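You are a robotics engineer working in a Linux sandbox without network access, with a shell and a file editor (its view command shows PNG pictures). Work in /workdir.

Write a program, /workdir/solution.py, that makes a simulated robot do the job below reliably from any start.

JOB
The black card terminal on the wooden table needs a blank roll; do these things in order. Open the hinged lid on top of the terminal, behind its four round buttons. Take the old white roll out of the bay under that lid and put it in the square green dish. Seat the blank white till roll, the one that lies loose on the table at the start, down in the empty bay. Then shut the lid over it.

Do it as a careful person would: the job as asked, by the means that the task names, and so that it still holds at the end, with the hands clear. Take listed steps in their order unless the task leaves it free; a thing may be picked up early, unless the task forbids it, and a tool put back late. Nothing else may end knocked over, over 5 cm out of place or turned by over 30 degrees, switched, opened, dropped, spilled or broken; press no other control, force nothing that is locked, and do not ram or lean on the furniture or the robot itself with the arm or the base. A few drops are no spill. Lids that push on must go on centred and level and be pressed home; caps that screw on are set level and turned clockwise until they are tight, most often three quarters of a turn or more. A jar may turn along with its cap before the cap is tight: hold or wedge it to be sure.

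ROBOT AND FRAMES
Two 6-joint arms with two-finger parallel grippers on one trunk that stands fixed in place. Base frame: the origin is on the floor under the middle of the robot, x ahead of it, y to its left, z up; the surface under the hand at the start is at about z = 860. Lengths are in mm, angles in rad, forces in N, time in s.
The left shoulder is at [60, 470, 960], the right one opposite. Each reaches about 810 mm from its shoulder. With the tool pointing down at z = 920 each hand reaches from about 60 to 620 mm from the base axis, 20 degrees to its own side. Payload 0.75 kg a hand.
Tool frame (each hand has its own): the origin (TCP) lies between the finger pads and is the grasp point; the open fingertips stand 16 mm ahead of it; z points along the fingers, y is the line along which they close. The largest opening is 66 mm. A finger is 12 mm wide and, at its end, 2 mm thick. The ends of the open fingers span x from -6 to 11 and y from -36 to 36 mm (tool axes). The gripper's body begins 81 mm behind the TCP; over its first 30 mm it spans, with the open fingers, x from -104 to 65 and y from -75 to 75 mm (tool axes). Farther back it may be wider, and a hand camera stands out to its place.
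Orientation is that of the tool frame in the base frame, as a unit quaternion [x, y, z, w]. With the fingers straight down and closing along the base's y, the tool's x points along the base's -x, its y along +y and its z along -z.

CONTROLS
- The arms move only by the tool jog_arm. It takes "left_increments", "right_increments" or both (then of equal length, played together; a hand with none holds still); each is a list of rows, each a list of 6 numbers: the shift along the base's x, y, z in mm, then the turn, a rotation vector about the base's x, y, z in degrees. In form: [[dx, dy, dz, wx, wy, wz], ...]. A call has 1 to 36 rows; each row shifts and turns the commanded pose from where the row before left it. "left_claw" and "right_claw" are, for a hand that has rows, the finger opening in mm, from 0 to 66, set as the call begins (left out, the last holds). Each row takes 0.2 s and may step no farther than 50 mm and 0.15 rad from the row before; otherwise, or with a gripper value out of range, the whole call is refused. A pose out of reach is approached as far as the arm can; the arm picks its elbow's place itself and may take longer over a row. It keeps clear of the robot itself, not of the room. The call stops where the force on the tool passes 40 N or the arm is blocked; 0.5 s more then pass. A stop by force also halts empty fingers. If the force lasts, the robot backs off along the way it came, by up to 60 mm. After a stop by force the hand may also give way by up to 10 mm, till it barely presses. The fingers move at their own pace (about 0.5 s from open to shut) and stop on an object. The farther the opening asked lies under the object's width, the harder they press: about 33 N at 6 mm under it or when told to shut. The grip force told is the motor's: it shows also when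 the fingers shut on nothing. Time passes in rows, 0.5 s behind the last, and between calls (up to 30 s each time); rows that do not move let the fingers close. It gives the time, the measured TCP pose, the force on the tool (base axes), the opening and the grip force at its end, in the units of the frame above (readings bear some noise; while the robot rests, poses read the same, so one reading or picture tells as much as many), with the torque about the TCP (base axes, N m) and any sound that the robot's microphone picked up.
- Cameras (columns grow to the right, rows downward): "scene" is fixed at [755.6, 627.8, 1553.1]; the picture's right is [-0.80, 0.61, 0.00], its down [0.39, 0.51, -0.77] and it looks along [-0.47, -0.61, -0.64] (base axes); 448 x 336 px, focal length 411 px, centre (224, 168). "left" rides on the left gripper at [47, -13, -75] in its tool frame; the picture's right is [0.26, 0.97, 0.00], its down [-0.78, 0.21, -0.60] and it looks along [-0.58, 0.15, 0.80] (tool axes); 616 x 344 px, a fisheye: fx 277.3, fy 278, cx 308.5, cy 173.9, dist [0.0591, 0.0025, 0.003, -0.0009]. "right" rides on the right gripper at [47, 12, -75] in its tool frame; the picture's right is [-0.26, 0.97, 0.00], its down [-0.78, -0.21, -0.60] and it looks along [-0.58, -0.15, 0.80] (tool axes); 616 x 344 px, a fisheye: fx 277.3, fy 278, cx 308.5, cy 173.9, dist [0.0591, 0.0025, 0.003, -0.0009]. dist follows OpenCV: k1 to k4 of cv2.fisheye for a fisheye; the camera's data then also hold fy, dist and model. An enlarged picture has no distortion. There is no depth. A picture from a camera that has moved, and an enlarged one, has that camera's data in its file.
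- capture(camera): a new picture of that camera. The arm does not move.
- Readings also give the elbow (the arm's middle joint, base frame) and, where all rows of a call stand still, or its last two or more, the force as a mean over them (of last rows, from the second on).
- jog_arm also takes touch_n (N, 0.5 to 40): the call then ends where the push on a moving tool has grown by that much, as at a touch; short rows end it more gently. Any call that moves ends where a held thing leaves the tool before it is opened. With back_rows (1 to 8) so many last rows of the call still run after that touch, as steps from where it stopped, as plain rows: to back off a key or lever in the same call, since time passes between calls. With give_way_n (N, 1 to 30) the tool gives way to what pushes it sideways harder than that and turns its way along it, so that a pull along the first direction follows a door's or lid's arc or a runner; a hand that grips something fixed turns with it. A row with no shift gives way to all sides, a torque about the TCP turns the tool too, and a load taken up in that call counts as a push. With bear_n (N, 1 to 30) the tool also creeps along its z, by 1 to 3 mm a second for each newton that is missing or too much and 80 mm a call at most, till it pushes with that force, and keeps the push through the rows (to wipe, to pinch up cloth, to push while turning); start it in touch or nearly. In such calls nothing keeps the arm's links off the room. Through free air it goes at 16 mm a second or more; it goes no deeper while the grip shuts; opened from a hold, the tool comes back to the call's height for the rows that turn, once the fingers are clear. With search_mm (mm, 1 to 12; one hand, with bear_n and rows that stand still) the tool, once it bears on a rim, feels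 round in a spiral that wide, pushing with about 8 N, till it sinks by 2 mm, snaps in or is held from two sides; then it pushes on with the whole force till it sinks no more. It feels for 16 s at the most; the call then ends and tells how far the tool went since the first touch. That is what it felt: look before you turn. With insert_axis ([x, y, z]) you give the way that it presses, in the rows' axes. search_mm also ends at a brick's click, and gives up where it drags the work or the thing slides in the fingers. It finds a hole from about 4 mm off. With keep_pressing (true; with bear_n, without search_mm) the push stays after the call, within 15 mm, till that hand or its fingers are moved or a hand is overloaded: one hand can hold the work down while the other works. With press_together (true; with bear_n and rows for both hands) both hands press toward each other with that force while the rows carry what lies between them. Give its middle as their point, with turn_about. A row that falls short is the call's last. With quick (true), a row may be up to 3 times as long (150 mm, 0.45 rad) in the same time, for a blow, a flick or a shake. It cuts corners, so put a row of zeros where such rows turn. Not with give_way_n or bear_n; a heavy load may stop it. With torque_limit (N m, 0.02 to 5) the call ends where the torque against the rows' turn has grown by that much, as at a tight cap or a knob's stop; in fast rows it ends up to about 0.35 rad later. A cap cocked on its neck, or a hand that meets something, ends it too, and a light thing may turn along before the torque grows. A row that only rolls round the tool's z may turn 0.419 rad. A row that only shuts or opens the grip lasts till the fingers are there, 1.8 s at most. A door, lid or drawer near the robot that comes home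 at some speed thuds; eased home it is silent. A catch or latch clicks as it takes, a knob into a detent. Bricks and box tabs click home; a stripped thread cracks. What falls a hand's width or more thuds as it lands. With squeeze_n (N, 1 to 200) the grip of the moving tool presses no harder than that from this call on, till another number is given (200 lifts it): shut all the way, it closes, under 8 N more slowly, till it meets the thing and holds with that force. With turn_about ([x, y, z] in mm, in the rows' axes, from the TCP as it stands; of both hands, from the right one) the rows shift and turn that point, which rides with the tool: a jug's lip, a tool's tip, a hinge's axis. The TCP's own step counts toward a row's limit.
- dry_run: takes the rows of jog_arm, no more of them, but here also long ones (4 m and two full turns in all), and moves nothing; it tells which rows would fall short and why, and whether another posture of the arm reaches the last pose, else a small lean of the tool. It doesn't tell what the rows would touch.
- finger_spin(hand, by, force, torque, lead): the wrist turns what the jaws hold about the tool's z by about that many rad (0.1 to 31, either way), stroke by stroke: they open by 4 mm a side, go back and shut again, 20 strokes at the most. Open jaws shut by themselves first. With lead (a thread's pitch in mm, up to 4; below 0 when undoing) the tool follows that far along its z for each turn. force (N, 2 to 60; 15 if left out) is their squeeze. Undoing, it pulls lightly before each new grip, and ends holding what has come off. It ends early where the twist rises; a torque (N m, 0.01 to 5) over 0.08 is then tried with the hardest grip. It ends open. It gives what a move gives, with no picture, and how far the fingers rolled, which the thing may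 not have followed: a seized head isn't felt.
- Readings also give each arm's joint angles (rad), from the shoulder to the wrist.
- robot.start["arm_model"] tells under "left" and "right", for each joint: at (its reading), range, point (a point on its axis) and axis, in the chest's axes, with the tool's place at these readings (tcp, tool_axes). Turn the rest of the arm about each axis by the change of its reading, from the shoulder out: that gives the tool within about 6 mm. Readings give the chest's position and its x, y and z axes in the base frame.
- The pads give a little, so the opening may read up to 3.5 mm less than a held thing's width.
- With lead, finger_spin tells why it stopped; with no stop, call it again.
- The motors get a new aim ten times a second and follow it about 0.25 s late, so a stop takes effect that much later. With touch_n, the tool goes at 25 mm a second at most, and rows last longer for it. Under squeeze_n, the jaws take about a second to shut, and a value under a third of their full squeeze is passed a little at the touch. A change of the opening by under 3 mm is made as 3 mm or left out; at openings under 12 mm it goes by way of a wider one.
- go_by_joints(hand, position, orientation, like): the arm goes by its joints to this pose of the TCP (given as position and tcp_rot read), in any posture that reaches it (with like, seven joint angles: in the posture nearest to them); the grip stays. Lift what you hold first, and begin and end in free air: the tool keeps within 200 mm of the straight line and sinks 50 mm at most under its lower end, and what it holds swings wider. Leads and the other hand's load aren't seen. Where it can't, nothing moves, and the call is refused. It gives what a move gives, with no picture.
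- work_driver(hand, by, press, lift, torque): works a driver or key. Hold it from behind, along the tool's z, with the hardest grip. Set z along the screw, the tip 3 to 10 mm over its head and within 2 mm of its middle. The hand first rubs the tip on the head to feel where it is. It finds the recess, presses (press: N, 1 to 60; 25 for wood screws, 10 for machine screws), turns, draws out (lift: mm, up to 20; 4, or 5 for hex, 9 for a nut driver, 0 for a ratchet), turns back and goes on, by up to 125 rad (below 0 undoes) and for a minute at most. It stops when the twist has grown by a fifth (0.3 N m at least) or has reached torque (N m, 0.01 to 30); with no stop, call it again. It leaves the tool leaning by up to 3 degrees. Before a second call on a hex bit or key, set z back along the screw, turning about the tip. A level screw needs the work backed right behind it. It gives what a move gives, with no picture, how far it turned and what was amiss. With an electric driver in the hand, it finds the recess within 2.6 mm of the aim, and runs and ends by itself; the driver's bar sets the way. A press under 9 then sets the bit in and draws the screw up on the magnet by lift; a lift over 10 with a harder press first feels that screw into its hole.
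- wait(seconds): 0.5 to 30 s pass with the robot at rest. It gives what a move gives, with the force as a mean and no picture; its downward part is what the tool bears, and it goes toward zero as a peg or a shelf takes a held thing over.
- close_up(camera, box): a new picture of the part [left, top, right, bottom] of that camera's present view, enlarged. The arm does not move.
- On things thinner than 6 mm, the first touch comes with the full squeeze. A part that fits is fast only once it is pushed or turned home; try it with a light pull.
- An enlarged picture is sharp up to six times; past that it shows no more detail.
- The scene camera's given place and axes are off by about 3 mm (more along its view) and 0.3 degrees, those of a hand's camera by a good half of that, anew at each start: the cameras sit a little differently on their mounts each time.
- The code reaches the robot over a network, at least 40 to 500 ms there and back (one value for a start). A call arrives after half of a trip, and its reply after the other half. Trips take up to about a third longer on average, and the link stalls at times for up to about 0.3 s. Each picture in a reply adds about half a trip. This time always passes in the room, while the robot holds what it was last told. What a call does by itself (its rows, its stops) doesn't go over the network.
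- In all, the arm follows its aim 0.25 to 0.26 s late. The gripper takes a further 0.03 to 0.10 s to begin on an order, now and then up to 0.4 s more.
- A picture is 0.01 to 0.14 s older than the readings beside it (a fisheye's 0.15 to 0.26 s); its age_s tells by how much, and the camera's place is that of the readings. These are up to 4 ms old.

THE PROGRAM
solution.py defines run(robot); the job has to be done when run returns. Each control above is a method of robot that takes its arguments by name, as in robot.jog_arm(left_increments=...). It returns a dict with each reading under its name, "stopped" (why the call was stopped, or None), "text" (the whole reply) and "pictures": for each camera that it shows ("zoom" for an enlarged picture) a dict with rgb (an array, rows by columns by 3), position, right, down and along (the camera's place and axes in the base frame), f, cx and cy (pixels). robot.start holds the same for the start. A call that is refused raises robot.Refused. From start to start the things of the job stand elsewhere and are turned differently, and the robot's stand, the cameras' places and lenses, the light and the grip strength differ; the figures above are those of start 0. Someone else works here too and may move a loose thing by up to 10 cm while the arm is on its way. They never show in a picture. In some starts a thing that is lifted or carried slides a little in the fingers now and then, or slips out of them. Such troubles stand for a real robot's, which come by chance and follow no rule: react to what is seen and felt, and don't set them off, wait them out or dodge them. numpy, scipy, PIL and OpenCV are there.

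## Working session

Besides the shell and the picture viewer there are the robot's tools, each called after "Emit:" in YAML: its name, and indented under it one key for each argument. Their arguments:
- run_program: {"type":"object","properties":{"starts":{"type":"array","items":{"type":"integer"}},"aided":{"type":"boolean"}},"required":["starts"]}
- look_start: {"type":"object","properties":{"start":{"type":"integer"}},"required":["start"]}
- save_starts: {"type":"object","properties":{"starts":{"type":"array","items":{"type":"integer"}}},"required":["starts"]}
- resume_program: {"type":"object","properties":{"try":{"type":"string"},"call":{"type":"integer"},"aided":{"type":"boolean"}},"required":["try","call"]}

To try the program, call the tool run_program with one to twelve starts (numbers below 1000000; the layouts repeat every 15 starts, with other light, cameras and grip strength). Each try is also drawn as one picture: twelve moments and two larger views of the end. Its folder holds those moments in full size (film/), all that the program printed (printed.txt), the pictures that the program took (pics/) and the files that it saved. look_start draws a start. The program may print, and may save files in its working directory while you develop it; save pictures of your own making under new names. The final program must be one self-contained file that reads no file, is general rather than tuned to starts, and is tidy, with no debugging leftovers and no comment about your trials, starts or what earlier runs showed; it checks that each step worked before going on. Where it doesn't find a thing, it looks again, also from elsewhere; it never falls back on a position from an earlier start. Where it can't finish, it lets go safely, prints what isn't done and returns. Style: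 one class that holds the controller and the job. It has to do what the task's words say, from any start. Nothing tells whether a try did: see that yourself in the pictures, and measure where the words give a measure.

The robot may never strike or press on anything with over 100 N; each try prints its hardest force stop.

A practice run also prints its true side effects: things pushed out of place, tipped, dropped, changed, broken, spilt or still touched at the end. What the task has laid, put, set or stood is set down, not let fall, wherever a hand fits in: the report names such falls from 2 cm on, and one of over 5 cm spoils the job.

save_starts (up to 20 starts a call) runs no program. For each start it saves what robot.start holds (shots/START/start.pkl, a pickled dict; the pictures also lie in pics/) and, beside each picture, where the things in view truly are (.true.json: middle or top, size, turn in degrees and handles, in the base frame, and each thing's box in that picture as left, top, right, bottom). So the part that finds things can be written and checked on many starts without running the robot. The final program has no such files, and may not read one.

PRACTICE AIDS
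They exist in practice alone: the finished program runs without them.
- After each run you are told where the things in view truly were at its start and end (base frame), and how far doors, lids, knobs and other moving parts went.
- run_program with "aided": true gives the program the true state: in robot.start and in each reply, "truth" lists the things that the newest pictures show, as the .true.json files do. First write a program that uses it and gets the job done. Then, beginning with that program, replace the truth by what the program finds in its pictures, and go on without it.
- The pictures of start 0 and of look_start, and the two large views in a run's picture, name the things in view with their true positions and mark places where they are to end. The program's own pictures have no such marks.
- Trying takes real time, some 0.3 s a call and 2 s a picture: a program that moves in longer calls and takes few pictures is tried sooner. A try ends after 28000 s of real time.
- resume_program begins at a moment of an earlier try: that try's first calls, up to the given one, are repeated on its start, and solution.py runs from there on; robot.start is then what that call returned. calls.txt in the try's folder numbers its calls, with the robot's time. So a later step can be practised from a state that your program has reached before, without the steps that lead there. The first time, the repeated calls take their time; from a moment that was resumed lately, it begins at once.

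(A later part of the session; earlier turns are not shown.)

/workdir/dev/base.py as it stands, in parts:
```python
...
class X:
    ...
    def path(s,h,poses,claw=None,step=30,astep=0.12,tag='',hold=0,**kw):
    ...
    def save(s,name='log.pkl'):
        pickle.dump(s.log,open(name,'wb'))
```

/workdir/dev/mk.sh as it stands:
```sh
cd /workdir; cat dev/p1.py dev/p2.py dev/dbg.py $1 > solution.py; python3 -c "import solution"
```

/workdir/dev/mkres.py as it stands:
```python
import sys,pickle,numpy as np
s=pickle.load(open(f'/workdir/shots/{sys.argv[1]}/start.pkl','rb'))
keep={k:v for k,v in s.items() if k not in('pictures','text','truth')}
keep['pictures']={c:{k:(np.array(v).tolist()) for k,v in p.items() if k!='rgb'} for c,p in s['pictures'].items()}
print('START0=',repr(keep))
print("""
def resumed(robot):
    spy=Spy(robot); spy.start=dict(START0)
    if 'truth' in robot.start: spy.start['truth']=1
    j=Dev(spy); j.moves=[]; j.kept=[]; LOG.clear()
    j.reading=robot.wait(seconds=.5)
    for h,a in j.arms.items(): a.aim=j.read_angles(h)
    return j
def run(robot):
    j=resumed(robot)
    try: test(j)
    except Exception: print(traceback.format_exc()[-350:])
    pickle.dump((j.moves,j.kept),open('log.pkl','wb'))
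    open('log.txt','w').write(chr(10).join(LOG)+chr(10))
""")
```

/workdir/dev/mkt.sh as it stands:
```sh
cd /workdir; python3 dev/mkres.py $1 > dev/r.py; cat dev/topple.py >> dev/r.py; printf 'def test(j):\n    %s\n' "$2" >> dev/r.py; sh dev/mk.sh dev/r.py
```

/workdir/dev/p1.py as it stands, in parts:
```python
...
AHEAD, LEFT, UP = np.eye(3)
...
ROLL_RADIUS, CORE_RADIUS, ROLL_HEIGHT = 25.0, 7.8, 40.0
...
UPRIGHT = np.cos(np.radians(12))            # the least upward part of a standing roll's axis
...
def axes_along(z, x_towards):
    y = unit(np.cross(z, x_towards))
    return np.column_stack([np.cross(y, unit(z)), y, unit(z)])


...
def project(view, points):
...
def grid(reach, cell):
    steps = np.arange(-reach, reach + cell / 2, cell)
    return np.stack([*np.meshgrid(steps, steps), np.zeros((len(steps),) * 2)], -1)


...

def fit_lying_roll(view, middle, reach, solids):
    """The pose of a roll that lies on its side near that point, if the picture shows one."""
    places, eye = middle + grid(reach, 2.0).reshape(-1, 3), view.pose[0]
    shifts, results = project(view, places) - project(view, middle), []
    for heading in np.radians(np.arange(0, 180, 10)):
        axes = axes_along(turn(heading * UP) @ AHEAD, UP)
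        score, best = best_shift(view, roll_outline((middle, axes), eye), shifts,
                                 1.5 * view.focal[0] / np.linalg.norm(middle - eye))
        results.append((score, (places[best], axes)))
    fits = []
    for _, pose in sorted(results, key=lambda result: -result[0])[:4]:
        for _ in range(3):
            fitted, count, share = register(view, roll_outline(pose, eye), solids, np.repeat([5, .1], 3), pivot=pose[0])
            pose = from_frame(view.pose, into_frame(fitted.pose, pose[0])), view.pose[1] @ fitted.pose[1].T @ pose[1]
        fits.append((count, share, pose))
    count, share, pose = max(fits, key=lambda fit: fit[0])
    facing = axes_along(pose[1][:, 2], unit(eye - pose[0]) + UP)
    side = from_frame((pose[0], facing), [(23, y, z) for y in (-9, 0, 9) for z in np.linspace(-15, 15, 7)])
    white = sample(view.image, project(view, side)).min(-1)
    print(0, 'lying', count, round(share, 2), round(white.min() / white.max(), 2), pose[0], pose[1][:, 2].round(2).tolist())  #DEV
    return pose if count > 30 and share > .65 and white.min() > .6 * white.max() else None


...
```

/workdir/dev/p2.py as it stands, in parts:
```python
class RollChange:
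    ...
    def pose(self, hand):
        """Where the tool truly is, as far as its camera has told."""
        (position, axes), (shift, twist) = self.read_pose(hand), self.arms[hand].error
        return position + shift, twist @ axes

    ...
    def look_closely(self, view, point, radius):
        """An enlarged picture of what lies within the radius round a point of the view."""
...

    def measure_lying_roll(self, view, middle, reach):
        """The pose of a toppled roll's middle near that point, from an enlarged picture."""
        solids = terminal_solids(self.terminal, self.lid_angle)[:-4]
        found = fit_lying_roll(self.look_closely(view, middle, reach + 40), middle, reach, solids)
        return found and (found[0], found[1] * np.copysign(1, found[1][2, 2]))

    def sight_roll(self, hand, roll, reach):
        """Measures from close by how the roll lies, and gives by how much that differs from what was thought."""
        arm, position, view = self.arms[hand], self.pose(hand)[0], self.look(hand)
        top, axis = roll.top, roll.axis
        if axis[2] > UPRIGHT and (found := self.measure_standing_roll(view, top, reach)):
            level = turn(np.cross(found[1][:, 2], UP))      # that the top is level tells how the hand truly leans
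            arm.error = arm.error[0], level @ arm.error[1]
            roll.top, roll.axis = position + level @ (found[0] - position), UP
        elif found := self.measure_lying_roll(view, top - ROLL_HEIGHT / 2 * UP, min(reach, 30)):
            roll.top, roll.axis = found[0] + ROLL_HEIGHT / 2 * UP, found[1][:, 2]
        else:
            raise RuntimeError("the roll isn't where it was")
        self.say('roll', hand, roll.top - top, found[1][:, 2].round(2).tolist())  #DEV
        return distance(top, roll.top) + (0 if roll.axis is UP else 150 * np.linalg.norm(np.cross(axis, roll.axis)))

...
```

```bash
cd /workdir && sed -n 420,648p dev/p2.py; cat dev/dbg.py; cat dev/topple.py
```

```text
    def way_out(self, pose):
        """Poses that lift the hand to where it can travel; above the bay it then draws back from the lid."""
        pinch = from_frame(pose, PINCH)
        if not self.in_bay(pinch):
            return [shifted(pose, max(45, TABLE + 90 - pinch[2]) * UP)]
        high = raised(pose, max(0, TABLE + BAY_RIM + 42 - pinch[2]), True)
        return [high, shifted(high, self.terminal[1] @ [-35, 25, 0])]

    def best_heading(self, hand, top, plan, lean, headings):
        """Of the headings that the hand reaches at a roll with that top, the merit of the best, and that heading."""
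        natural = self.heading_to(hand, top) + np.pi * (lean < 0)
        body, solids, rated = hand_points(self.opening(plan, top)), self.obstacles(top), []
        for heading in headings:
            grip = roll_grip(top, heading, lean, plan.depth)
            poses = [grip, stand_off(grip), *self.way_out(grip)]
            room = clearance(np.vstack([from_frame(pose, body) for pose in poses]), solids)
            if room > plan.least_room:
                rated.append((min(room, 12) + 2 * np.cos(heading - natural) - 2, heading, poses))
        for merit, heading, poses in sorted(rated, key=lambda item: -item[0])[:25]:
            if self.elbow_bend(hand, poses[0]) and (bend := min(self.elbow_bend(hand, pose) for pose in poses)):
                return merit + 3 * min(bend - 1, 0), heading
        return -np.inf, None

    def make_plan(self, roll, goal):
        """The best hand and grip to take the roll to its goal, or else to the shelf, where it can be taken anew."""
        places = [goal, "shelf"] if roll.axis[2] > UPRIGHT or goal == "dish" else ["shelf"]
        for least_room, place in product((-3.2, -8), places):
            plans = []
            for hand in SIDE:
                for plan in ways_to_hold(roll.axis, self.in_bay(roll.top) or place == "bay"):
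                    plan.least_room = least_room
                    taking, plan.heading = self.best_heading(hand, roll.top, plan, plan.lean, plan.headings)
                    if plan.heading is not None:
                        setting, plan.end_heading = self.best_heading(hand, self.target(place), plan, plan.end_lean, AROUND)
                        plan.hand, plan.place = hand, place
                        plan.merit = min(taking, setting) + .1 * (taking + setting) - 3 * abs(plan.lean) - 6 * (plan.up is None)
                        plans += [plan] * (plan.end_heading is not None)
            if plans:
                plan = max(plans, key=lambda plan: plan.merit)
                self.say('plan', plan.hand, place, np.degrees([plan.lean, plan.end_lean, plan.heading]), plan.span, round(plan.merit, 1))  #DEV
                return plan
        raise RuntimeError("no hand reaches the roll")

    def sight_deck(self, hand):
        """Sights the terminal with the hand turned as for work in the bay, drawn back to where it sees the deck."""
        side = SIDE[hand]
        axes = roll_grip(UP, np.radians(-42 * side), np.radians(25), 0)[1]
        self.sight_terminal(hand, (from_frame(self.terminal, [-170, 25 * side - 30, 165]), self.terminal[1] @ axes))

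    def lower(self, hand, pose, slack, **options):
        """Sinks to the pose, and makes sure that nothing held the hand up by more than the slack."""
        sag = self.arms[hand].sag
        self.move(hand, [pose], **options)
        if self.pose(hand)[0][2] - pose[0][2] > slack:
            self.arms[hand].sag = sag
            raise RuntimeError("something is in the way")

    def come_near(self, roll, goal):
        """Takes a hand to where it sees the roll from close by, and gives the plan that suits what it sees there."""
        errors = {}
        for _ in range(4):
            plan = self.make_plan(roll, goal)
            if plan.hand not in errors:
                self.park(*(hand for hand in SIDE if hand != plan.hand))
                self.sight_deck(plan.hand)
            plan.error = errors.setdefault(plan.hand, self.arms[plan.hand].error)
            self.travel(plan.hand, stand_off(roll_grip(roll.top, plan.heading, plan.lean, plan.depth)),
                        min(self.opening(plan, roll.top) + 6, WIDE_OPEN))
            if self.sight_roll(plan.hand, roll, 100) < 20:
                return plan
        raise RuntimeError("the roll doesn't lie still")

    def close_in(self, roll, plan):
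        """Brings the open fingers round the roll, by sight and in stages, and gives the pose of the grip."""
        hand = plan.hand

        def grip_at(height):
            grip = roll_grip(roll.top, plan.heading, plan.lean, plan.depth)
            if plan.up is UP:
                return raised(grip, height, self.in_bay(roll.top))
            return shifted(grip, -height * grip[1][:, 2])

        clear = plan.depth + (4 if plan.up is UP else 12)
        for height in (clear + 26, clear + 4):
            self.move(hand, [grip_at(height)], step=12)
            if self.sight_roll(hand, roll, 40) > 15:
                raise RuntimeError("the roll has been moved")
        self.move(hand, [grip_at(clear)], step=5)
        self.say('above', into_frame(grip_at(clear), self.pose(hand)[0]), into_frame(self.terminal, roll.top))  #DEV
        self.settle(hand, grip_at(clear), (4, 2, 5))
        if self.in_bay(roll.top):
            self.lower(hand, grip_at(5), 9, step=5)
            self.set_fingers(hand, self.opening(plan, roll.top))
        self.lower(hand, grip_at(0), 9, step=5)
        self.settle(hand, grip_at(0), (3, 3, 2), 2)
        self.say('down', self.pose(hand)[0] - grip_at(0)[0], self.reading[hand + '_force'])  #DEV
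        return grip_at(0)

    def pick(self, roll, goal):
        plan = self.come_near(roll, goal)
        hand, arm = plan.hand, self.arms[plan.hand]
        plan.origin = self.close_in(roll, plan)
        self.set_fingers(hand, 0)
        if not self.holds_roll(hand):
            raise RuntimeError("the fingers missed the roll")
        tool, middle = self.pose(hand), roll.top - ROLL_HEIGHT / 2 * UP
        up, rise = (UP, ROLL_HEIGHT - ROLL_RADIUS) if plan.up is None else (plan.up, ROLL_HEIGHT / 2)
        arm.held = into_frame(tool, middle + rise * up) * [1, 0, 1], tool[1].T @ axes_along(up, tool[1][:, 1])
        roll.plan = plan
        self.move(hand, self.way_out(plan.origin), step=12)
        self.note('lifted', hand)  #DEV

    def grip_over(self, plan):
        """The pose in which the held roll rests at the plan's place."""
        top, held = self.target(plan.place), self.arms[plan.hand].held
        heading = self.best_heading(plan.hand, top, plan, plan.end_lean, AROUND)[1]
        axes = roll_grip(top, plan.end_heading if heading is None else heading, plan.end_lean, plan.depth)[1]
        axes = turn(np.cross(axes @ held[1][:, 2], UP)) @ axes
        return top - axes @ held[0], axes

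    def put(self, roll):
        """Sets the held roll down at its place; the dish is looked at again from above it."""
        plan = roll.plan
        hand = plan.hand
        self.arms[hand].error = plan.error
        for _ in range(3):
            expected = self.target(plan.place)
            self.travel(hand, self.way_out(self.grip_over(plan))[-1])
            if plan.place == "dish":
                self.spot_dish(self.look("scene"), self.look(hand))
            if distance(self.target(plan.place), expected) < 20:
                break
        if plan.up is UP:
            self.sight_held_roll(hand)
        grip = self.grip_over(plan)
        self.move(hand, self.way_out(grip)[::-1], step=12)
        for height, step in ((40, 10), (17, 8), (6, 5)):
            self.lower(hand, raised(grip, height, plan.place == "bay"), 9, step=step)
        self.lower(hand, shifted(grip, -5 * UP), 17, step=4, free=False)
        self.say('set', self.pose(hand)[0] - grip[0], self.reading[hand + '_force'])  #DEV
        self.note('set', hand)  #DEV
        self.release(roll)

    def release(self, roll):
        hand, plan = roll.plan.hand, roll.plan
        self.forget_grip(roll)
        self.set_fingers(hand, self.opening(plan, roll.top))
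        self.move(hand, self.way_out(self.pose(hand)), step=8)
        self.park(hand)

    def forget_grip(self, roll):
        """Notes where the roll left the hand."""
        hand = roll.plan.hand
        roll.top = from_frame(self.pose(hand), self.arms[hand].held[0])
        roll.plan = self.arms[hand].held = None

    def withdraw(self, roll):
        """Lifts the hands clear where trouble has left them low, with the roll if it is still held."""
        if roll.plan is not None and not self.holds_roll(roll.plan.hand):
            self.forget_grip(roll)
        for hand, arm in self.arms.items():
            pinch = from_frame(self.pose(hand), PINCH)
            if pinch[2] < TABLE + self.level_under(pinch) + 75:
                if arm.held is None and self.width(hand) > 5:
                    self.set_fingers(hand, min(max(self.width(hand) + 4, 2 * ROLL_RADIUS + 6), WIDE_OPEN))
                self.move(hand, self.way_out(self.pose(hand)), step=10)

    def bring(self, roll, place):
        """Takes the roll to the dish or the bay, till a fresh look shows it there."""
        troubles = 0
        for _ in range(14):
            try:
                self.withdraw(roll)
                if roll.plan is None:
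                    self.find_terminal()
                    self.find_dish()
                    self.find_roll(roll)
                    if self.rests_in(roll, place):
                        return
                    self.pick(roll, place)
                else:
                    self.spot_terminal(self.look("scene"))
                self.put(roll)
            except RuntimeError as trouble:
                print("Trouble with the roll:", trouble)
                troubles += 1
                if troubles > 7:
                    break
        raise RuntimeError("the roll doesn't get into the " + place)

    # ------------------------------------------------------------ the job

    def open_lid(self):
        self.find_terminal()
        self.find_dish()
        self.find_roll(self.new_roll)
        self.swing_lid(LID_OPEN)
        self.old_roll.top = self.target("bay")

    def give_up(self):
        """Puts a held roll back where it was taken from, and takes the hands away."""
        try:
            if self.terminal is not None:
                self.leave_handle()
                for roll in (self.old_roll, self.new_roll):
                    self.withdraw(roll)
                    if roll.plan is not None:
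                        way = self.way_out(roll.plan.origin)[::-1]
                        self.travel(roll.plan.hand, way[0])
                        self.move(roll.plan.hand, [*way, roll.plan.origin], step=6, free=False)
                        self.release(roll)
            self.park(*SIDE)
        except (RuntimeError, self.robot.Refused) as trouble:
            print("The hands could not be taken clear:", trouble)

    def run(self):
        steps = [("open the lid", self.open_lid),
                 ("put the old roll in the dish", lambda: self.bring(self.old_roll, "dish")),
                 ("seat the blank roll", lambda: self.bring(self.new_roll, "bay")),
                 ("shut the lid", lambda: self.swing_lid(0)),
                 ("see that the old roll is still in the dish", lambda: self.bring(self.old_roll, "dish"))]
        try:
            while steps:
                steps[0][1]()
                steps.pop(0)
            print("Done: the old roll is in the dish, the blank one is in the bay, and the lid is shut.")
        except (RuntimeError, self.robot.Refused) as trouble:
            self.give_up()
            print(f"Stopped: {trouble}. Not done: {'; '.join(name for name, _ in steps)}.")


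np.set_printoptions(precision=1, suppress=True, linewidth=200)
import pickle, traceback, builtins
LOG=[]
def print(*a):
    LOG.append(' '.join(str(x) for x in a))
    if not isinstance(a[0],int) and 'STOP' not in a[0]: builtins.print(LOG[-1][:150])
class Spy:
    def __init__(s,r): s.r=r; s.start=r.start; s.Refused=r.Refused; s.T={}; s.rolls=[]; s.n=0; s.eat(r.start)
    def eat(s,rep):
        T=rep.get('truth',[]) or []
        for t in T: s.T[t['name']]=t
        if T: s.rolls=[(t['centre'],t.get('tilt')) for t in T if t['name']=='till roll']
    def __getattr__(s,k):
        f=getattr(s.r,k)
        def g(**a):
            rep=f(**a); s.n+=1; s.eat(rep)
            if rep.get('stopped') or 'out of reach' in rep['text']:
                print('  STOP',s.n,rep.get('stopped'),[l[45:] for l in rep['text'].split('\n') if 'reach' in l],rep.get('left_force'),rep.get('right_force'))
            for l in rep['text'].split('\n'):
                if 'sound' in l or 'heard' in l or 'thud' in l or 'click' in l: print('  SOUND',s.n,l)
            return rep
        return g
class Dev(RollChange):
    moves=[]; kept=[]
    def say(s,*a): print(s.robot.n,*a)
    def logmove(s,hand,q0,q1,reached):
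        a=s.arms[hand]; s.moves.append((s.robot.n,hand,q0,q1,reached,a.aim.copy(),a.play.copy(),a.sag.copy()))
    def keep(s,tag,view,fitted,pose):
        s.kept.append((s.robot.n,tag,Record(**{**vars(fitted),'image':fitted.image.astype(np.uint8)}),pose,s.robot.T.get('card terminal lid',{}).get('now')))
    def note(s,tag,hand='left',view=None,*a):
        p,R=s.pose(hand)
        if view is not None:
            tp,tR=tool_of(view)
            print(s.robot.n,tag,hand,'dp',tp-view.read[0],'dR',np.degrees(turn_between(view.read[1],tR)),np.round(a,2).tolist()); return
        lid=''
        if 'truth' in s.robot.start:
            s.robot.capture(camera='scene'); T=s.robot.T; lid=(T['card terminal lid']['now'],T['card terminal']['centre'][:2],T['card terminal']['yaw'],s.robot.rolls if tag in('set','lifted') else '')
        print(s.robot.n,tag,into_frame(s.terminal,p) if s.terminal else p,'F',s.reading[hand+'_force'],'w',s.width(hand),lid)
def run(robot):
    j=Dev(Spy(robot)); j.moves=[]; j.kept=[]; LOG.clear()
    try: j.run()
    except Exception: print(traceback.format_exc()[-250:])
    pickle.dump((j.moves,j.kept),open('log.pkl','wb'))
    open('log.txt','w').write('\n'.join(LOG)+'\n')
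def topple(j,where,heading,hand=None):
    "practice only: lays the new roll on its side"
    roll=j.new_roll
    j.pick(roll,'bay'); plan=roll.plan; h=plan.hand; arm=j.arms[h]; arm.error=plan.error
    mid=from_frame(arm.held,[0,0,-20]); best=[]
    for s in (0,180):
        want=turn(np.radians(heading+s)*UP)@turn(np.radians(60)*LEFT)
        for r in AROUND:
            ax=want@turn(r*UP)@arm.held[1].T; pose=(np.array(where,float)-ax@mid,ax)
            room=clearance(from_frame(pose,hand_points(66)),j.obstacles())
            if room>0 and j.elbow_bend(h,pose) and j.elbow_bend(h,shifted(pose,50*UP)): best.append((min(room,10)-np.linalg.norm(turn_between(j.pose(h)[1],ax)),pose))
    pose=max(best,key=lambda b:b[0])[1]
    j.travel(h,shifted(pose,40*UP)); j.move(h,[pose],step=8)
    j.forget_grip(roll); j.set_fingers(h,66); j.move(h,[shifted(pose,50*UP)]); j.note('lifted',h)
def prepare(j):
    j.lid_angle=np.radians(95); j.find_terminal(); j.find_dish(); j.old_roll.top=j.target('dish'); j.find_roll(j.new_roll)
def drop(j,where):
    roll=j.new_roll
    j.pick(roll,'bay'); plan=roll.plan; h=plan.hand; arm=j.arms[h]; arm.error=plan.error
    ax=j.way_out(j.grip_over(plan))[-1][1]; pose=(from_frame(j.terminal,where)-ax@arm.held[0],ax)
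    j.travel(h,pose); j.forget_grip(roll); j.set_fingers(h,66); j.note('lifted',h)
```

```bash
cd /workdir && sh dev/mkt.sh 0 "j.lid_angle=np.radians(95); j.find_terminal(); j.find_dish(); j.old_roll.top=j.target('dish'); j.new_roll.top=j.target('bay'); j.bring(j.new_roll,'bay')" && ls runs | tail -8 && cat dev/r.py | head -40 && timeout 500 python3 dev/e14.py 2>&1 | tail -30
```

```text
017_start8
017_start9
018_start0
019_start0
020_start0
021_start0
022_start0
023_start0
START0= {'stopped': None, 'time_s': 0.0, 'left_position': [261.7, 125.6, 1156.8], 'left_tcp_rot': [0.0, 1.0, 0.005, -0.003], 'left_force': [-0.8, -0.4, 0.2], 'left_ft_torque': [0.05, -0.02, 0.02], 'left_width': 65.9, 'left_finger_force': 0.1, 'left_joint angles': [1.04, 0.227, 0.0, 0.941, 0.0, 1.984, 1.04], 'left_elbow': [123.1, 362.0, 1239.0], 'right_position': [276.4, -88.1, 1155.6], 'right_tcp_rot': [-0.001, 1.0, -0.005, -0.003], 'right_force': [-1.3, -1.1, -0.5], 'right_ft_torque': [0.02, -0.05, 0.0], 'right_width': 65.9, 'right_finger_force': 0.1, 'right_joint angles': [1.054, 0.436, 0.0, 0.614, 0.002, 2.103, 1.052], 'right_elbow': [149.1, -313.0, 1206.9], 'chest position': [0.0, -0.1, 960.0], 'chest axes': [[1.0, 0.0, 0.0], [0.0, 1.0, 0.0], [0.0, 0.0, 1.0]], 'arm_model': {'left': {'at': [1.04074, 0.22654, 0.0, 0.94143, -0.00052, 1.98514, 1.04039], 'range': [[-3.05433, 3.05433], [-1.81514, 1.22173], [0.0, 0.0], [0.03491, 3.10669], [-3.05433, 3.05433], [-1.8326, 2.19911], [-3.05433, 3.05433]], 'point': [[60.0, 470.0, -48.0], [60.0, 470.0, 0.0], [60.0, 470.0, 0.0], [123.4, 361.8, 279.0], [216.4, 203.0, 357.3], [262.9, 123.7, 396.5], [262.4, 124.7, 291.8]], 'axis': [[0.0, 0.0, -1.0], [0.8628, 0.5056, 0.0], [0.0, 0.0, 0.0], [0.8628, 0.5056, 0.0], [-0.4651, 0.7937, -0.392], [0.8627, 0.5057, 0.0005],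 [0.0054, -0.0102, 0.9999]], 'slides': [False, False, False, False, False, False, False], 'tcp': [261.9, 125.7, 196.8], 'tool_axes': [[-1.0, -0.0007, 0.0046], [-0.0007, 0.9999, 0.0102], [-0.0046, 0.0102, -0.9999]]}, 'right': {'at': [1.0547, 0.43686, 0.0, 0.61505, 0.0014, 2.10242, 1.05226], 'range': [[-3.05433, 3.05433], [-1.81514, 1.22173], [0.0, 0.0], [0.03491, 3.10669], [-3.05433, 3.05433], [-1.8326, 2.19911], [-3.05433, 3.05433]], 'point': [[60.0, -470.0, -48.1], [60.0, -470.0, 0.0], [60.0, -470.0, 0.0], [149.3, -312.7, 246.6], [235.0, -161.6, 345.8], [277.8, -86.1, 395.4], [277.1, -87.2, 290.7]], 'axis': [[0.0, 0.0, 1.0], [-0.8697, 0.4935, 0.0], [0.0, 0.0, 0.0], [-0.8697, 0.4935, 0.0], [0.4286, 0.7553, 0.4959], [-0.8701, 0.4929, 0.0012], [-0.0073, -0.0105, -0.9999]], 'slides': [False, False, False, False, False, False, False], 'tcp': [276.5, -88.2, 195.7], 'tool_axes': [[-1.0, -0.0022, 0.0065], [-0.0023, 0.9999, -0.0104], [-0.0065, -0.0105, -0.9999]]}}, 'pictures': {'scene': {'position': [755.6, 627.8, 1553.1], 'right': [-0.795, 0.6066, 0.0], 'down': [0.3859, 0.5057, -0.7716], 'along': [-0.4681, -0.6134, -0.6362], 'f': 411.4, 'cx': 224.0, 'cy': 168.0, 'age_s': 0.071}, 'right': {'position': [229.9, -74.9, 1231.3], 'right': [0.2565, 0.9665, -0.012], 'down': [0.7794, -0.1994, 0.594], 'along': [0.5716, -0.1616, -0.8044], 'f': 277.3, 'cx': 308.5, 'cy': 173.9, 'fy': 278.0, 'dist': [0.0591, 0.0025, 0.003, -0.0009], 'model': 'fisheye', 'age_s': 0.207}, 'left': {'position': [215.4, 111.8, 1231.3], 'right': [-0.2543, 0.967, 0.0106], 'down': [0.7786, 0.1983, 0.5953], 'along': [0.5735, 0.1596, -0.8034], 'f': 277.3, 'cx': 308.5, 'cy': 173.9, 'fy': 278.0, 'dist': [0.0591, 0.0025, 0.003, -0.0009], 'model': 'fisheye', 'age_s': 0.215}}}

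def resumed(robot):
    spy=Spy(robot); spy.start=dict(START0)
    if 'truth' in robot.start: spy.start['truth']=1
    j=Dev(spy); j.moves=[]; j.kept=[]; LOG.clear()
    j.reading=robot.wait(seconds=.5)
    for h,a in j.arms.items(): a.aim=j.read_angles(h)
    return j
def run(robot):
    j=resumed(robot)
    try: test(j)
    except Exception: print(traceback.format_exc()[-350:])
    pickle.dump((j.moves,j.kept),open('log.pkl','wb'))
    open('log.txt','w').write(chr(10).join(LOG)+chr(10))

def topple(j,where,heading,hand=None):
    "practice only: lays the new roll on its side"
    roll=j.new_roll
    j.pick(roll,'bay'); plan=roll.plan; h=plan.hand; arm=j.arms[h]; arm.error=plan.error
    mid=from_frame(arm.held,[0,0,-20]); best=[]
    for s in (0,180):
        want=turn(np.radians(heading+s)*UP)@turn(np.radians(60)*LEFT)
        for r in AROUND:
            ax=want@turn(r*UP)@arm.held[1].T; pose=(np.array(where,float)-ax@mid,ax)
            room=clearance(from_frame(pose,hand_points(66)),j.obstacles())
            if room>0 and j.elbow_bend(h,pose) and j.elbow_bend(h,shifted(pose,50*UP)): best.append((min(room,10)-np.linalg.norm(turn_between(j.pose(h)[1],ax)),pose))
    pose=max(best,key=lambda b:b[0])[1]
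    j.travel(h,shifted(pose,40*UP)); j.move(h,[pose],step=8)
    j.forget_grip(roll); j.set_fingers(h,66); j.move(h,[shifted(pose,50*UP)]); j.note('lifted',h)
def prepare(j):
    j.lid_angle=np.radians(95); j.find_terminal(); j.find_dish(); j.old_roll.top=j.target('dish'); j.find_roll(j.new_roll)
def drop(j,where):
    roll=j.new_roll
    j.pick(roll,'bay'); plan=roll.plan; h=plan.hand; arm=j.arms[h]; arm.error=plan.error
    ax=j.way_out(j.grip_over(plan))[-1][1]; pose=(from_frame(j.terminal,where)-ax@arm.held[0],ax)
    j.travel(h,pose); j.forget_grip(roll); j.set_fingers(h,66); j.note('lifted',h)
def test(j):
    j.lid_angle=np.radians(95); j.find_terminal(); j.find_dish(); j.old_roll.top=j.target('dish'); j.new_roll.top=j.target('bay'); j.bring(j.new_roll,'bay')
Traceback (most recent call last):
  File "/workdir/dev/e14.py", line 2, in <module>
    st=int(sys.argv[1]); j=setup(st); t0=time.time()
           ~~~~~~~~^^^
IndexError: list index out of range
```

Emit:
resume_program:
  try: "022_start0"
  call: 125
  aided: true

```text
start 0: the program ran to its end; ended at 383 s after 155 calls; force stops 0; side effects: none; picture: runs/024_start0/film.png
truly, at the start (base frame, mm): card terminal lid middle [494.0, 76.0, 962.0], turned to -0.0 degrees (shut 0.0, open 100.0); foam dish middle [478.0, 286.0, 877.0], turned 92.0 degrees; till roll middle [342.0, -251.0, 880.0], turned 180.0 degrees; card terminal cancel button middle [345.0, 100.0, 921.0], slid to -0.0 (shut 0.0, open 6.0); card terminal enter button middle [345.0, 50.0, 921.0], slid to -0.0 (shut 0.0, open 6.0); card terminal hundred button middle [405.0, 100.0, 921.0], slid to -0.0 (shut 0.0, open 6.0); card terminal fifty button middle [405.0, 50.0, 921.0], slid to -0.0 (shut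 0.0, open 6.0); card terminal middle [425.0, 20.0, 915.0], turned -90.0 degrees; card terminal cord middle [546.0, -160.0, 898.0]; card terminal plug middle [530.0, -220.0, 881.0], turned 90.0 degrees
truly, at the end (base frame, mm): card terminal lid middle [558.0, 77.0, 1019.0], turned to 100.0 degrees (shut 0.0, open 100.0); till roll middle [479.0, 284.0, 884.0], turned -19.0 degrees; foam dish middle [480.0, 285.0, 877.0], turned 92.0 degrees; till roll middle [484.0, 75.0, 923.0], turned -89.0 degrees; card terminal roll bay top [497.0, 76.0, 898.0], turned -90.0 degrees; card terminal fifty button middle [405.0, 51.0, 921.0], slid to -0.0 (shut 0.0, open 6.0); card terminal hundred button middle [405.0, 101.0, 921.0], slid to -0.0 (shut 0.0, open 6.0); card terminal middle [425.0, 21.0, 915.0], turned -90.0 degrees; card terminal enter button middle [345.0, 51.0, 921.0], slid to -0.0 (shut 0.0, open 6.0); card terminal cancel button middle [345.0, 101.0, 921.0], slid to -0.0 (shut 0.0, open 6.0); chrysanthemum head middle [668.0, 135.0, 879.0], turned -16.0 degrees; card terminal cord middle [546.0, -160.0, 898.0]; chrysanthemum head middle [668.0, 205.0, 879.0], turned -156.0 degrees; chrysanthemum head middle [730.0, 97.0, 879.0], turned -162.0 degrees; marigold head middle [668.0, -104.0, 879.0], turned -113.0 degrees; cane basket middle [730.0, 170.0, 889.0], turned 90.0 degrees
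truly, parts that move: card terminal lid turns from 0 (shut) to 100 (open) degrees: -0 at the start, -0 to 100 on the way, 100 at the end; card terminal cancel button slides from 0 (shut) to 6 (open) mm: -0 at the start, -0 to -0 on the way, -0 at the end; card terminal enter button slides from 0 (shut) to 6 (open) mm: -0 at the start, -0 to -0 on the way, -0 at the end; card terminal hundred button slides from 0 (shut) to 6 (open) mm: -0 at the start, -0 to -0 on the way, -0 at the end; card terminal fifty button slides from 0 (shut) to 6 (open) mm: -0 at the start, -0 to -0 on the way, -0 at the end; garland table hook drawer slides from 0 (shut) to 330 (open) mm: 0 at the start, 0 to 0 on the way, 0 at the end; garland table tissue drawer slides from 0 (shut) to 330 (open) mm: 0 at the start, 0 to 0 on the way, 0 at the end
Trouble with the roll: the roll isn't where it was
Trouble with the roll: the roll isn't where it was
Trouble with the roll: the roll isn't where it was
Trouble with the roll: the roll isn't where it was
Trouble with the roll: the roll isn't where it was
Trouble with the roll: the roll isn't where it was
Trouble with the roll: the roll isn't where it was
Trouble with the roll: the roll isn't where it was
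get('bay'); j.bring(j.new_roll,'bay')
```

```bash
cd /workdir && head -40 runs/024_start0/log.txt | cut -c1-170; ls runs/024_start0/pics | head -30
```

```text
3 terminal [491.7  74.4 858. ] 0.1 214 0.93
4 dish [474. 282. 860.] 0.77
6 terminal [491.7  74.4 858.1] 0.1 214 0.93
7 dish [474. 282. 860.] 0.77
9 spot scene 40.0 [453.7  98.4 938. ] (array([ 2.8, 49.6, 75.7]), [0.0, 0.0, 1.0])
0 lying 47 0.75 0.85 [472.6  76.4 925.6] [-0.94, 0.19, 0.29]
10 spot scene 25.0 [469.7  60.4 923. ] (array([ 2.9, 16.1,  2.6]), [-0.94, 0.19, 0.29])
10 plan left shelf [21.  21.  -3.7] 50.0 -7.9
12 sight left dp [-2.4  6.   0.7] dR [0.9 1.6 0.2] [183.0, 0.96]
0 lying 43 1.0 0.9 [480.8  74.2 923.8] [1.0, 0.01, 0.01]
15 roll left [ 8.2 -2.3  0.8] [1.0, 0.01, 0.01]
15 plan left shelf [24.  24.  -7.3] 50.0 -7.0
0 lying 42 1.0 0.91 [480.3  73.6 924.4] [1.0, 0.01, 0.0]
18 roll left [-0.4 -0.6  0.7] [1.0, 0.01, 0.0]
0 lying 23 0.51 0.77 [481.1  77.8 926.5] [-0.03, 0.98, 0.22]
Trouble with the roll: the roll isn't where it was
24 terminal [491.7  74.4 858.1] 0.1 214 0.93
25 dish [474. 282. 860.] 0.77
27 spot scene 40.0 [454.3 103.6 938. ] None
28 spot scene 40.0 [514.3  97.6 938. ] None
0 lying 47 0.75 0.85 [472.3  75.9 925. ] [-0.94, 0.19, 0.29]
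29 spot scene 25.0 [470.3  59.6 923. ] (array([ 1.9, 16.3,  2. ]), [-0.94, 0.19, 0.29])
29 plan left shelf [21.  21.  -3.6] 50.0 -7.5
31 sight left dp [-2.   6.2  0.5] dR [0.9 1.6 0.2] [174.0, 0.98]
0 lying 44 1.0 0.89 [480.9  74.2 923.7] [-1.0, -0.01, -0.0]
34 roll left [ 8.6 -1.8  0.7] [1.0, 0.01, 0.0]
34 plan left shelf [24.  24.  -7.2] 50.0 -6.9
0 lying 42 1.0 0.9 [480.6  73.7 924.4] [1.0, 0.01, 0.0]
37 roll left [-0.2 -0.5  0.6] [1.0, 0.01, 0.0]
0 lying 22 0.5 0.74 [478.5  69.7 928.7] [-0.01, 0.98, -0.2]
Trouble with the roll: the roll isn't where it was
43 terminal [491.7  74.4 858. ] 0.1 214 0.93
44 dish [474. 282. 860.] 0.77
46 spot scene 40.0 [452.6  97.7 938. ] None
47 spot scene 40.0 [514.6  97.7 938. ] None
0 lying 47 0.75 0.85 [472.3  76.  925.1] [-0.94, 0.19, 0.29]
48 spot scene 25.0 [470.6  59.7 923. ] (array([ 1.7, 16.3,  2.1]), [-0.94, 0.19, 0.29])
48 plan left shelf [21.  21.  -3.6] 50.0 -7.5
50 sight left dp [-2.1  5.9  0.4] dR [0.9 1.5 0.2] [173.0, 0.97]
0 lying 44 1.0 0.89 [481.1  73.9 923.9] [1.0, 0.01, 0.0]
158_scene.json
158_scene.png
159_zoom.json
159_zoom.png
160_scene.json
160_scene.png
161_scene.json
161_scene.png
162_zoom.json
162_zoom.png
163_scene.json
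163_scene.png
164_scene.json
164_scene.png
165_zoom.json
165_zoom.png
166_zoom.json
166_zoom.png
168_left.json
168_left.png
170_left.json
170_left.png
171_zoom.json
171_zoom.png
174_left.json
174_left.png
175_zoom.json
175_zoom.png
177_left.json
177_left.png
```

```bash
cd /workdir && python3 -c "
from PIL import Image
ims=[Image.open(f'runs/024_start0/pics/{n}.png').convert('RGB') for n in ['170_left','171_zoom','175_zoom','177_left','178_zoom','179_zoom'] if __import__('os').path.exists(f'runs/024_start0/pics/{n}.png')]
W=Image.new('RGB',(1500,700))
x=0;y=0
for i,im in enumerate(ims):
    im=im.resize((int(im.width*344/im.height),344))
    if x+im.width>1500: x=0;y+=350
    W.paste(im,(x,y)); x+=im.width+4
W.save('dev/m.png')"
```

```text
(no output)
```

View /workdir/dev/m.png

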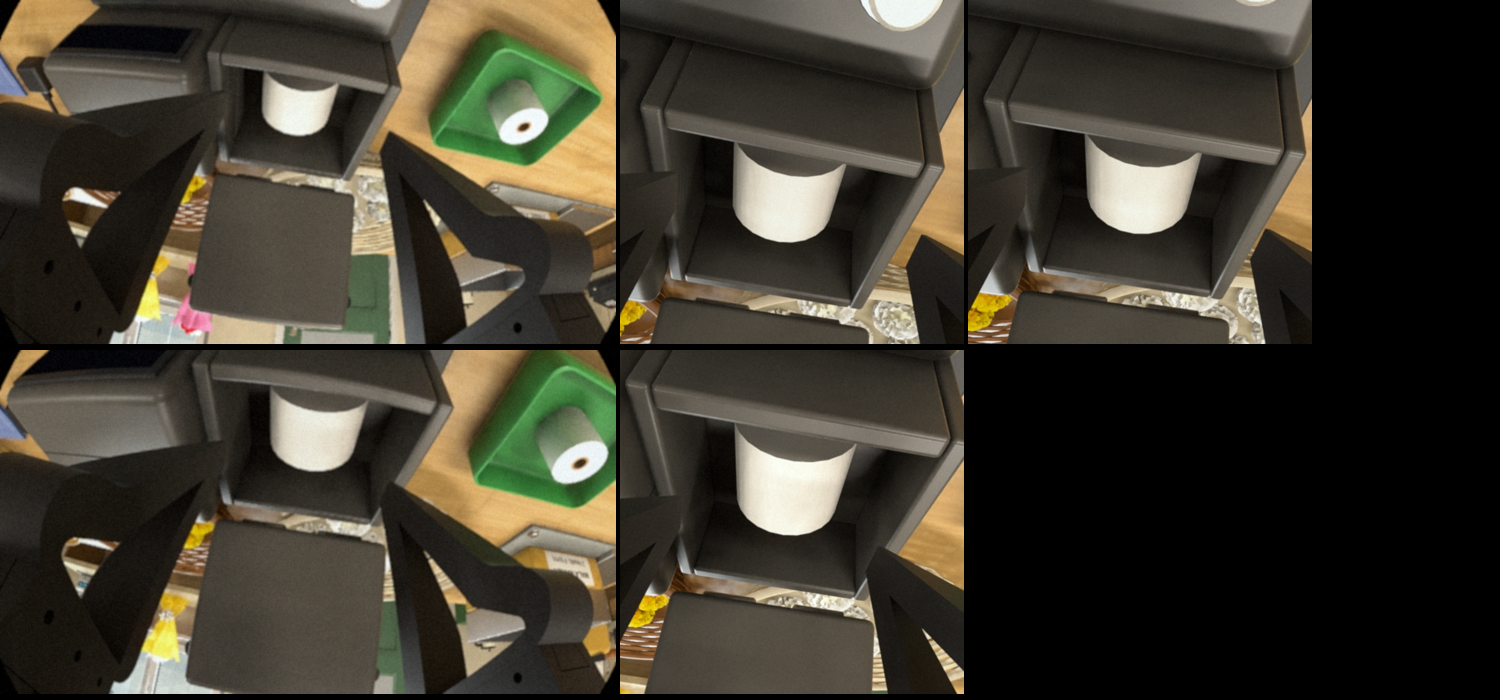

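```bash
cd /workdir && python3 - <<'E'
p=open('dev/p1.py').read()
p=p.replace('''def fit_lying_roll(view, middle, reach, solids):
    """The pose of a roll that lies on its side near that point, if the picture shows one."""
    places, eye = middle + grid(reach, 2.0).reshape(-1, 3), view.pose[0]
    shifts, results = project(view, places) - project(view, middle), []
''','''def fit_lying_roll(view, middle, axis, reach, solids):
    """The pose of a roll that lies on its side near that point, if the picture shows one; its axis is a hint."""
    places, eye = middle + grid(reach, 2.0).reshape(-1, 3), view.pose[0]
    shifts = project(view, places) - project(view, middle)
    results = [(np.inf, (middle, axes_along(axis, UP)))] if axis[2] < UPRIGHT else []
''').replace("for _, pose in sorted(results, key=lambda result: -result[0])[:4]:","for _, pose in sorted(results, key=lambda result: -result[0])[:5]:")
p=p.replace("return pose if count > 30 and","return pose if count > 25 and")
open('dev/p1.py','w').write(p)
p=open('dev/p2.py').read()
p=p.replace('''    def measure_lying_roll(self, view, middle, reach):''','''    def measure_lying_roll(self, view, middle, reach, axis=UP):''')
p=p.replace("fit_lying_roll(self.look_closely(view, middle, reach + 40), middle, reach, solids)","fit_lying_roll(self.look_closely(view, middle, reach + 40), middle, axis, reach, solids)")
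p=p.replace("self.measure_lying_roll(view, top - ROLL_HEIGHT / 2 * UP, min(reach, 30)):","self.measure_lying_roll(view, top - ROLL_HEIGHT / 2 * UP, min(reach, 30), axis):")
open('dev/p2.py','w').write(p)
E
sh dev/mkt.sh 0 "j.lid_angle=np.radians(95); j.find_terminal(); j.find_dish(); j.old_roll.top=j.target('dish'); j.new_roll.top=j.target('bay'); j.bring(j.new_roll,'bay')"; cat dev/e14.py
```

```text
from sim import *
st=int(sys.argv[1]); j=setup(st); t0=time.time()
j.sight_terminal=lambda h,p: j.travel(h,p)
j.sight_roll=lambda *a:0; j.sight_held_roll=lambda *a:0; j.look=lambda *a:0; j.spot_dish=lambda *a:0; j.holds_roll=lambda h:True; j.note=lambda *a:0
j.set_fingers=lambda *a,**k:0
for h in SIDE: j.reading[h+'_force']=0
mv=j.move; W=[]
def move(*a,**k): mv(*a,**k); W.append((j.worst,min([t[1][4] for t in j.trace]+[9])))
j.move=move
T=j.terminal[0]
for name,p in (('table',np.array(j.T['till roll']['centre'])+[0,0,25]),('near',T+[-110,-225,45]),('pad',T+[-125,-100,DECK+45]),('bay',T+[0,0,BAY_FLOOR+45]),('left',T+[-60,110,45])):
  for hd in (0,45,90,135):
    j.park(*SIDE); W.clear()
    r=j.new_roll; r.top=p; r.axis=turn(np.radians(hd)*UP)@AHEAD; r.plan=None
    for a in j.arms.values(): a.held=None
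    t=time.time()
    try:
        pl=j.make_plan(r,'bay' if name!='left' else 'dish'); out=(pl.hand,pl.place,np.degrees([pl.lean,pl.end_lean,pl.heading,pl.end_heading]).round(),pl.span,round(pl.merit,1),round(time.time()-t))
        j.pick(r,pl); j.put(r); res='ok miss %.0f wrist %.2f'%(max(w[0] for w in W),min(w[1] for w in W))
    except RuntimeError as e:
        res=str(e); out=out if 'reaches' not in res else ''
        for h in SIDE: j.put_at(h,j.arms[h].at)
    print(name,hd,*out,res)
```

Emit:
resume_program:
  try: "022_start0"
  call: 125
  aided: true

```text
start 0: the program ran to its end; ended at 368 s after 118 calls; force stops 0; side effects: none; picture: runs/025_start0/film.png
truly, at the start (base frame, mm): card terminal lid middle [494.0, 76.0, 962.0], turned to -0.0 degrees (shut 0.0, open 100.0); foam dish middle [478.0, 286.0, 877.0], turned 92.0 degrees; till roll middle [342.0, -251.0, 880.0], turned 180.0 degrees; card terminal cancel button middle [345.0, 100.0, 921.0], slid to -0.0 (shut 0.0, open 6.0); card terminal enter button middle [345.0, 50.0, 921.0], slid to -0.0 (shut 0.0, open 6.0); card terminal hundred button middle [405.0, 100.0, 921.0], slid to -0.0 (shut 0.0, open 6.0); card terminal fifty button middle [405.0, 50.0, 921.0], slid to -0.0 (shut 0.0, open 6.0); card terminal middle [425.0, 20.0, 915.0], turned -90.0 degrees; card terminal cord middle [546.0, -160.0, 898.0]; card terminal plug middle [530.0, -220.0, 881.0], turned 90.0 degrees
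truly, at the end (base frame, mm): 
truly, parts that move: card terminal lid turns from 0 (shut) to 100 (open) degrees: -0 at the start, -0 to 100 on the way, 100 at the end; card terminal cancel button slides from 0 (shut) to 6 (open) mm: -0 at the start, -0 to -0 on the way, -0 at the end; card terminal enter button slides from 0 (shut) to 6 (open) mm: -0 at the start, -0 to -0 on the way, -0 at the end; card terminal hundred button slides from 0 (shut) to 6 (open) mm: -0 at the start, -0 to -0 on the way, -0 at the end; card terminal fifty button slides from 0 (shut) to 6 (open) mm: -0 at the start, -0 to -0 on the way, -0 at the end; garland table hook drawer slides from 0 (shut) to 330 (open) mm: 0 at the start, 0 to 0 on the way, 0 at the end; garland table tissue drawer slides from 0 (shut) to 330 (open) mm: 0 at the start, 0 to 0 on the way, 0 at the end
```

```bash
cd /workdir && cat runs/025_start0/log.txt | cut -c1-170 | grep -v -E "terminal \[|dish \["
```

```text
9 spot scene 40.0 [453.7  98.4 938. ] (array([ 2.8, 49.6, 75.7]), [0.0, 0.0, 1.0])
0 lying 47 0.75 0.85 [472.6  76.4 925.6] [-0.94, 0.19, 0.29]
10 spot scene 25.0 [469.7  60.4 923. ] (array([ 2.9, 16.1,  2.6]), [-0.94, 0.19, 0.29])
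10 plan left shelf [21.  21.  -3.7] 50.0 -7.9
12 sight left dp [-2.4  6.   0.7] dR [0.9 1.6 0.2] [183.0, 0.96]
0 lying 44 1.0 0.9 [480.7  74.2 923.7] [1.0, 0.01, 0.01]
15 roll left [ 8.2 -2.3  0.7] [1.0, 0.01, 0.01]
15 plan left shelf [24.  24.  -7.3] 50.0 -7.0
0 lying 42 1.0 0.9 [480.2  73.6 924.4] [1.0, 0.01, 0.0]
18 roll left [-0.5 -0.6  0.7] [1.0, 0.01, 0.0]
0 lying 45 0.94 0.89 [480.3  73.8 924.4] [1.0, 0.01, 0.0]
21 roll left [ 0.1  0.2 -0.1] [1.0, 0.01, 0.0]
0 lying 42 1.0 0.92 [479.7  73.7 924.3] [1.0, 0.01, -0.0]
24 roll left [-0.6 -0.1 -0. ] [-1.0, -0.01, 0.0]
25 above [2.1 1.3 1.3] [-12.   -0.7  84.3]
30 down [-0.1 -0.5  3.9] [-1.8, 1.3, -8.3]
33 lifted [-47.7  23.4 149.5] F [15.6, -17.7, 3.1] w 47.4 (100.0, [425.0, 21.0], -90.0, [([479.0, 284.0, 884.0], 0), ([451.0, 98.0, 982.0], 84)])
39 set [1.6 0.4 0.3] [3.5, -2.3, 11.4]
40 set [-132.4  -93.1  100.8] F [3.5, -2.3, 11.4] w 47.4 (100.0, [425.0, 21.0], -90.0, [([479.0, 284.0, 884.0], 0), ([364.0, -19.0, 934.0], 90)])
48 spot scene 40.0 [334.6 -31.5 951.2] None
49 spot scene 40.0 [298.6 -87.5 900. ] None
50 spot scene 40.0 [ 526.6 -189.5  900. ] None
0 lying 86 0.98 0.92 [357.4 -21.4 933.9] [-0.61, 0.79, 0.0]
51 spot scene 25.0 [350.6 -35.5 936.2] (array([ 6.8, 14.1, -2.3]), [-0.61, 0.79, 0.0])
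51 plan left shelf [-35.   54.9 127.5] 50.0 12.5
53 sight left dp [-2.   5.9  0.8] dR [0.9 1.7 0.2] [143.0, 0.8]
0 lying 64 0.89 0.91 [357.7 -20.5 936.5] [-0.61, 0.8, 0.0]
57 roll left [0.2 1.  0.3] [-0.61, 0.8, 0.0]
0 lying 83 0.94 0.89 [357.5 -20.5 936.5] [-0.6, 0.8, 0.0]
60 roll left [-0.2  0.  -0. ] [-0.6, 0.8, 0.0]
0 lying 65 0.9 0.85 [357.6 -20.7 936.7] [-0.6, 0.8, 0.0]
63 roll left [ 0.1 -0.2  0.2] [-0.6, 0.8, 0.0]
64 above [ 1.3 -1.  -0.8] [-134.2  -95.    96.7]
65 down [-1.7  0.9 -1.2] [-8.2, 14.5, 1.6]
68 lifted [-141.9  -82.3  120.8] F [-0.1, -0.2, -10.3] w 47.7 (100.0, [425.0, 21.0], -90.0, [([479.0, 284.0, 884.0], 0), ([365.0, -21.0, 975.0], 91)])
75 set [ 0.4 -0.9  0.5] [-2.2, -0.9, 7.0]
76 set [-136.9  -90.3   86.6] F [-2.2, -0.9, 7.0] w 47.7 (100.0, [425.0, 21.0], -90.0, [([479.0, 284.0, 884.0], 0), ([371.0, -17.0, 931.0], 177)])
84 spot scene 40.0 [367.2 -16.5 951.2] (array([-0.5, -0.6, -1.1]), [-0.0, -0.0, 1.0])
84 plan left bay [ 27.  27. -60.] 50.0 -1.2
86 sight left dp [-1.9  5.8  0.7] dR [1.  1.8 0.2] [142.0, 0.79]
89 roll left [ 0.1 -0.6  0.1] [0.0, -0.0, 1.0]
92 roll left [-0.5 -0.4 -0.8] [0.0, 0.0, 1.0]
95 roll left [-0.1  0.   0.1] [-0.0, -0.0, 1.0]
96 above [ 0.1 -0.8  0.7] [-125.8  -92.3   90.6]
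97 down [ 0.1 -0.9 -1.1] [0.9, -3.4, 6.3]
100 lifted [-124.9  -92.3  140. ] F [0.4, 0.9, -10.0] w 48.6 (100.0, [425.0, 21.0], -90.0, [([479.0, 284.0, 884.0], 0), ([371.0, -17.0, 974.0], 179)])
103 held left True [-0.6 -1.9 -0.4] [-0.   0.1  0. ] 48.6
108 set [ 0.6 -0.5  1.6] [1.5, -4.4, 12.8]
109 set [ 1.   1.4 84.2] F [1.5, -4.4, 12.8] w 48.6 (100.0, [425.0, 21.0], -90.0, [([479.0, 284.0, 884.0], 0), ([496.0, 76.0, 918.0], 180)])
117 spot scene 40.0 [490.4  75.9 938. ] (array([-0.6, -1.7, -1.3]), [-0.0, 0.0, 1.0])
```

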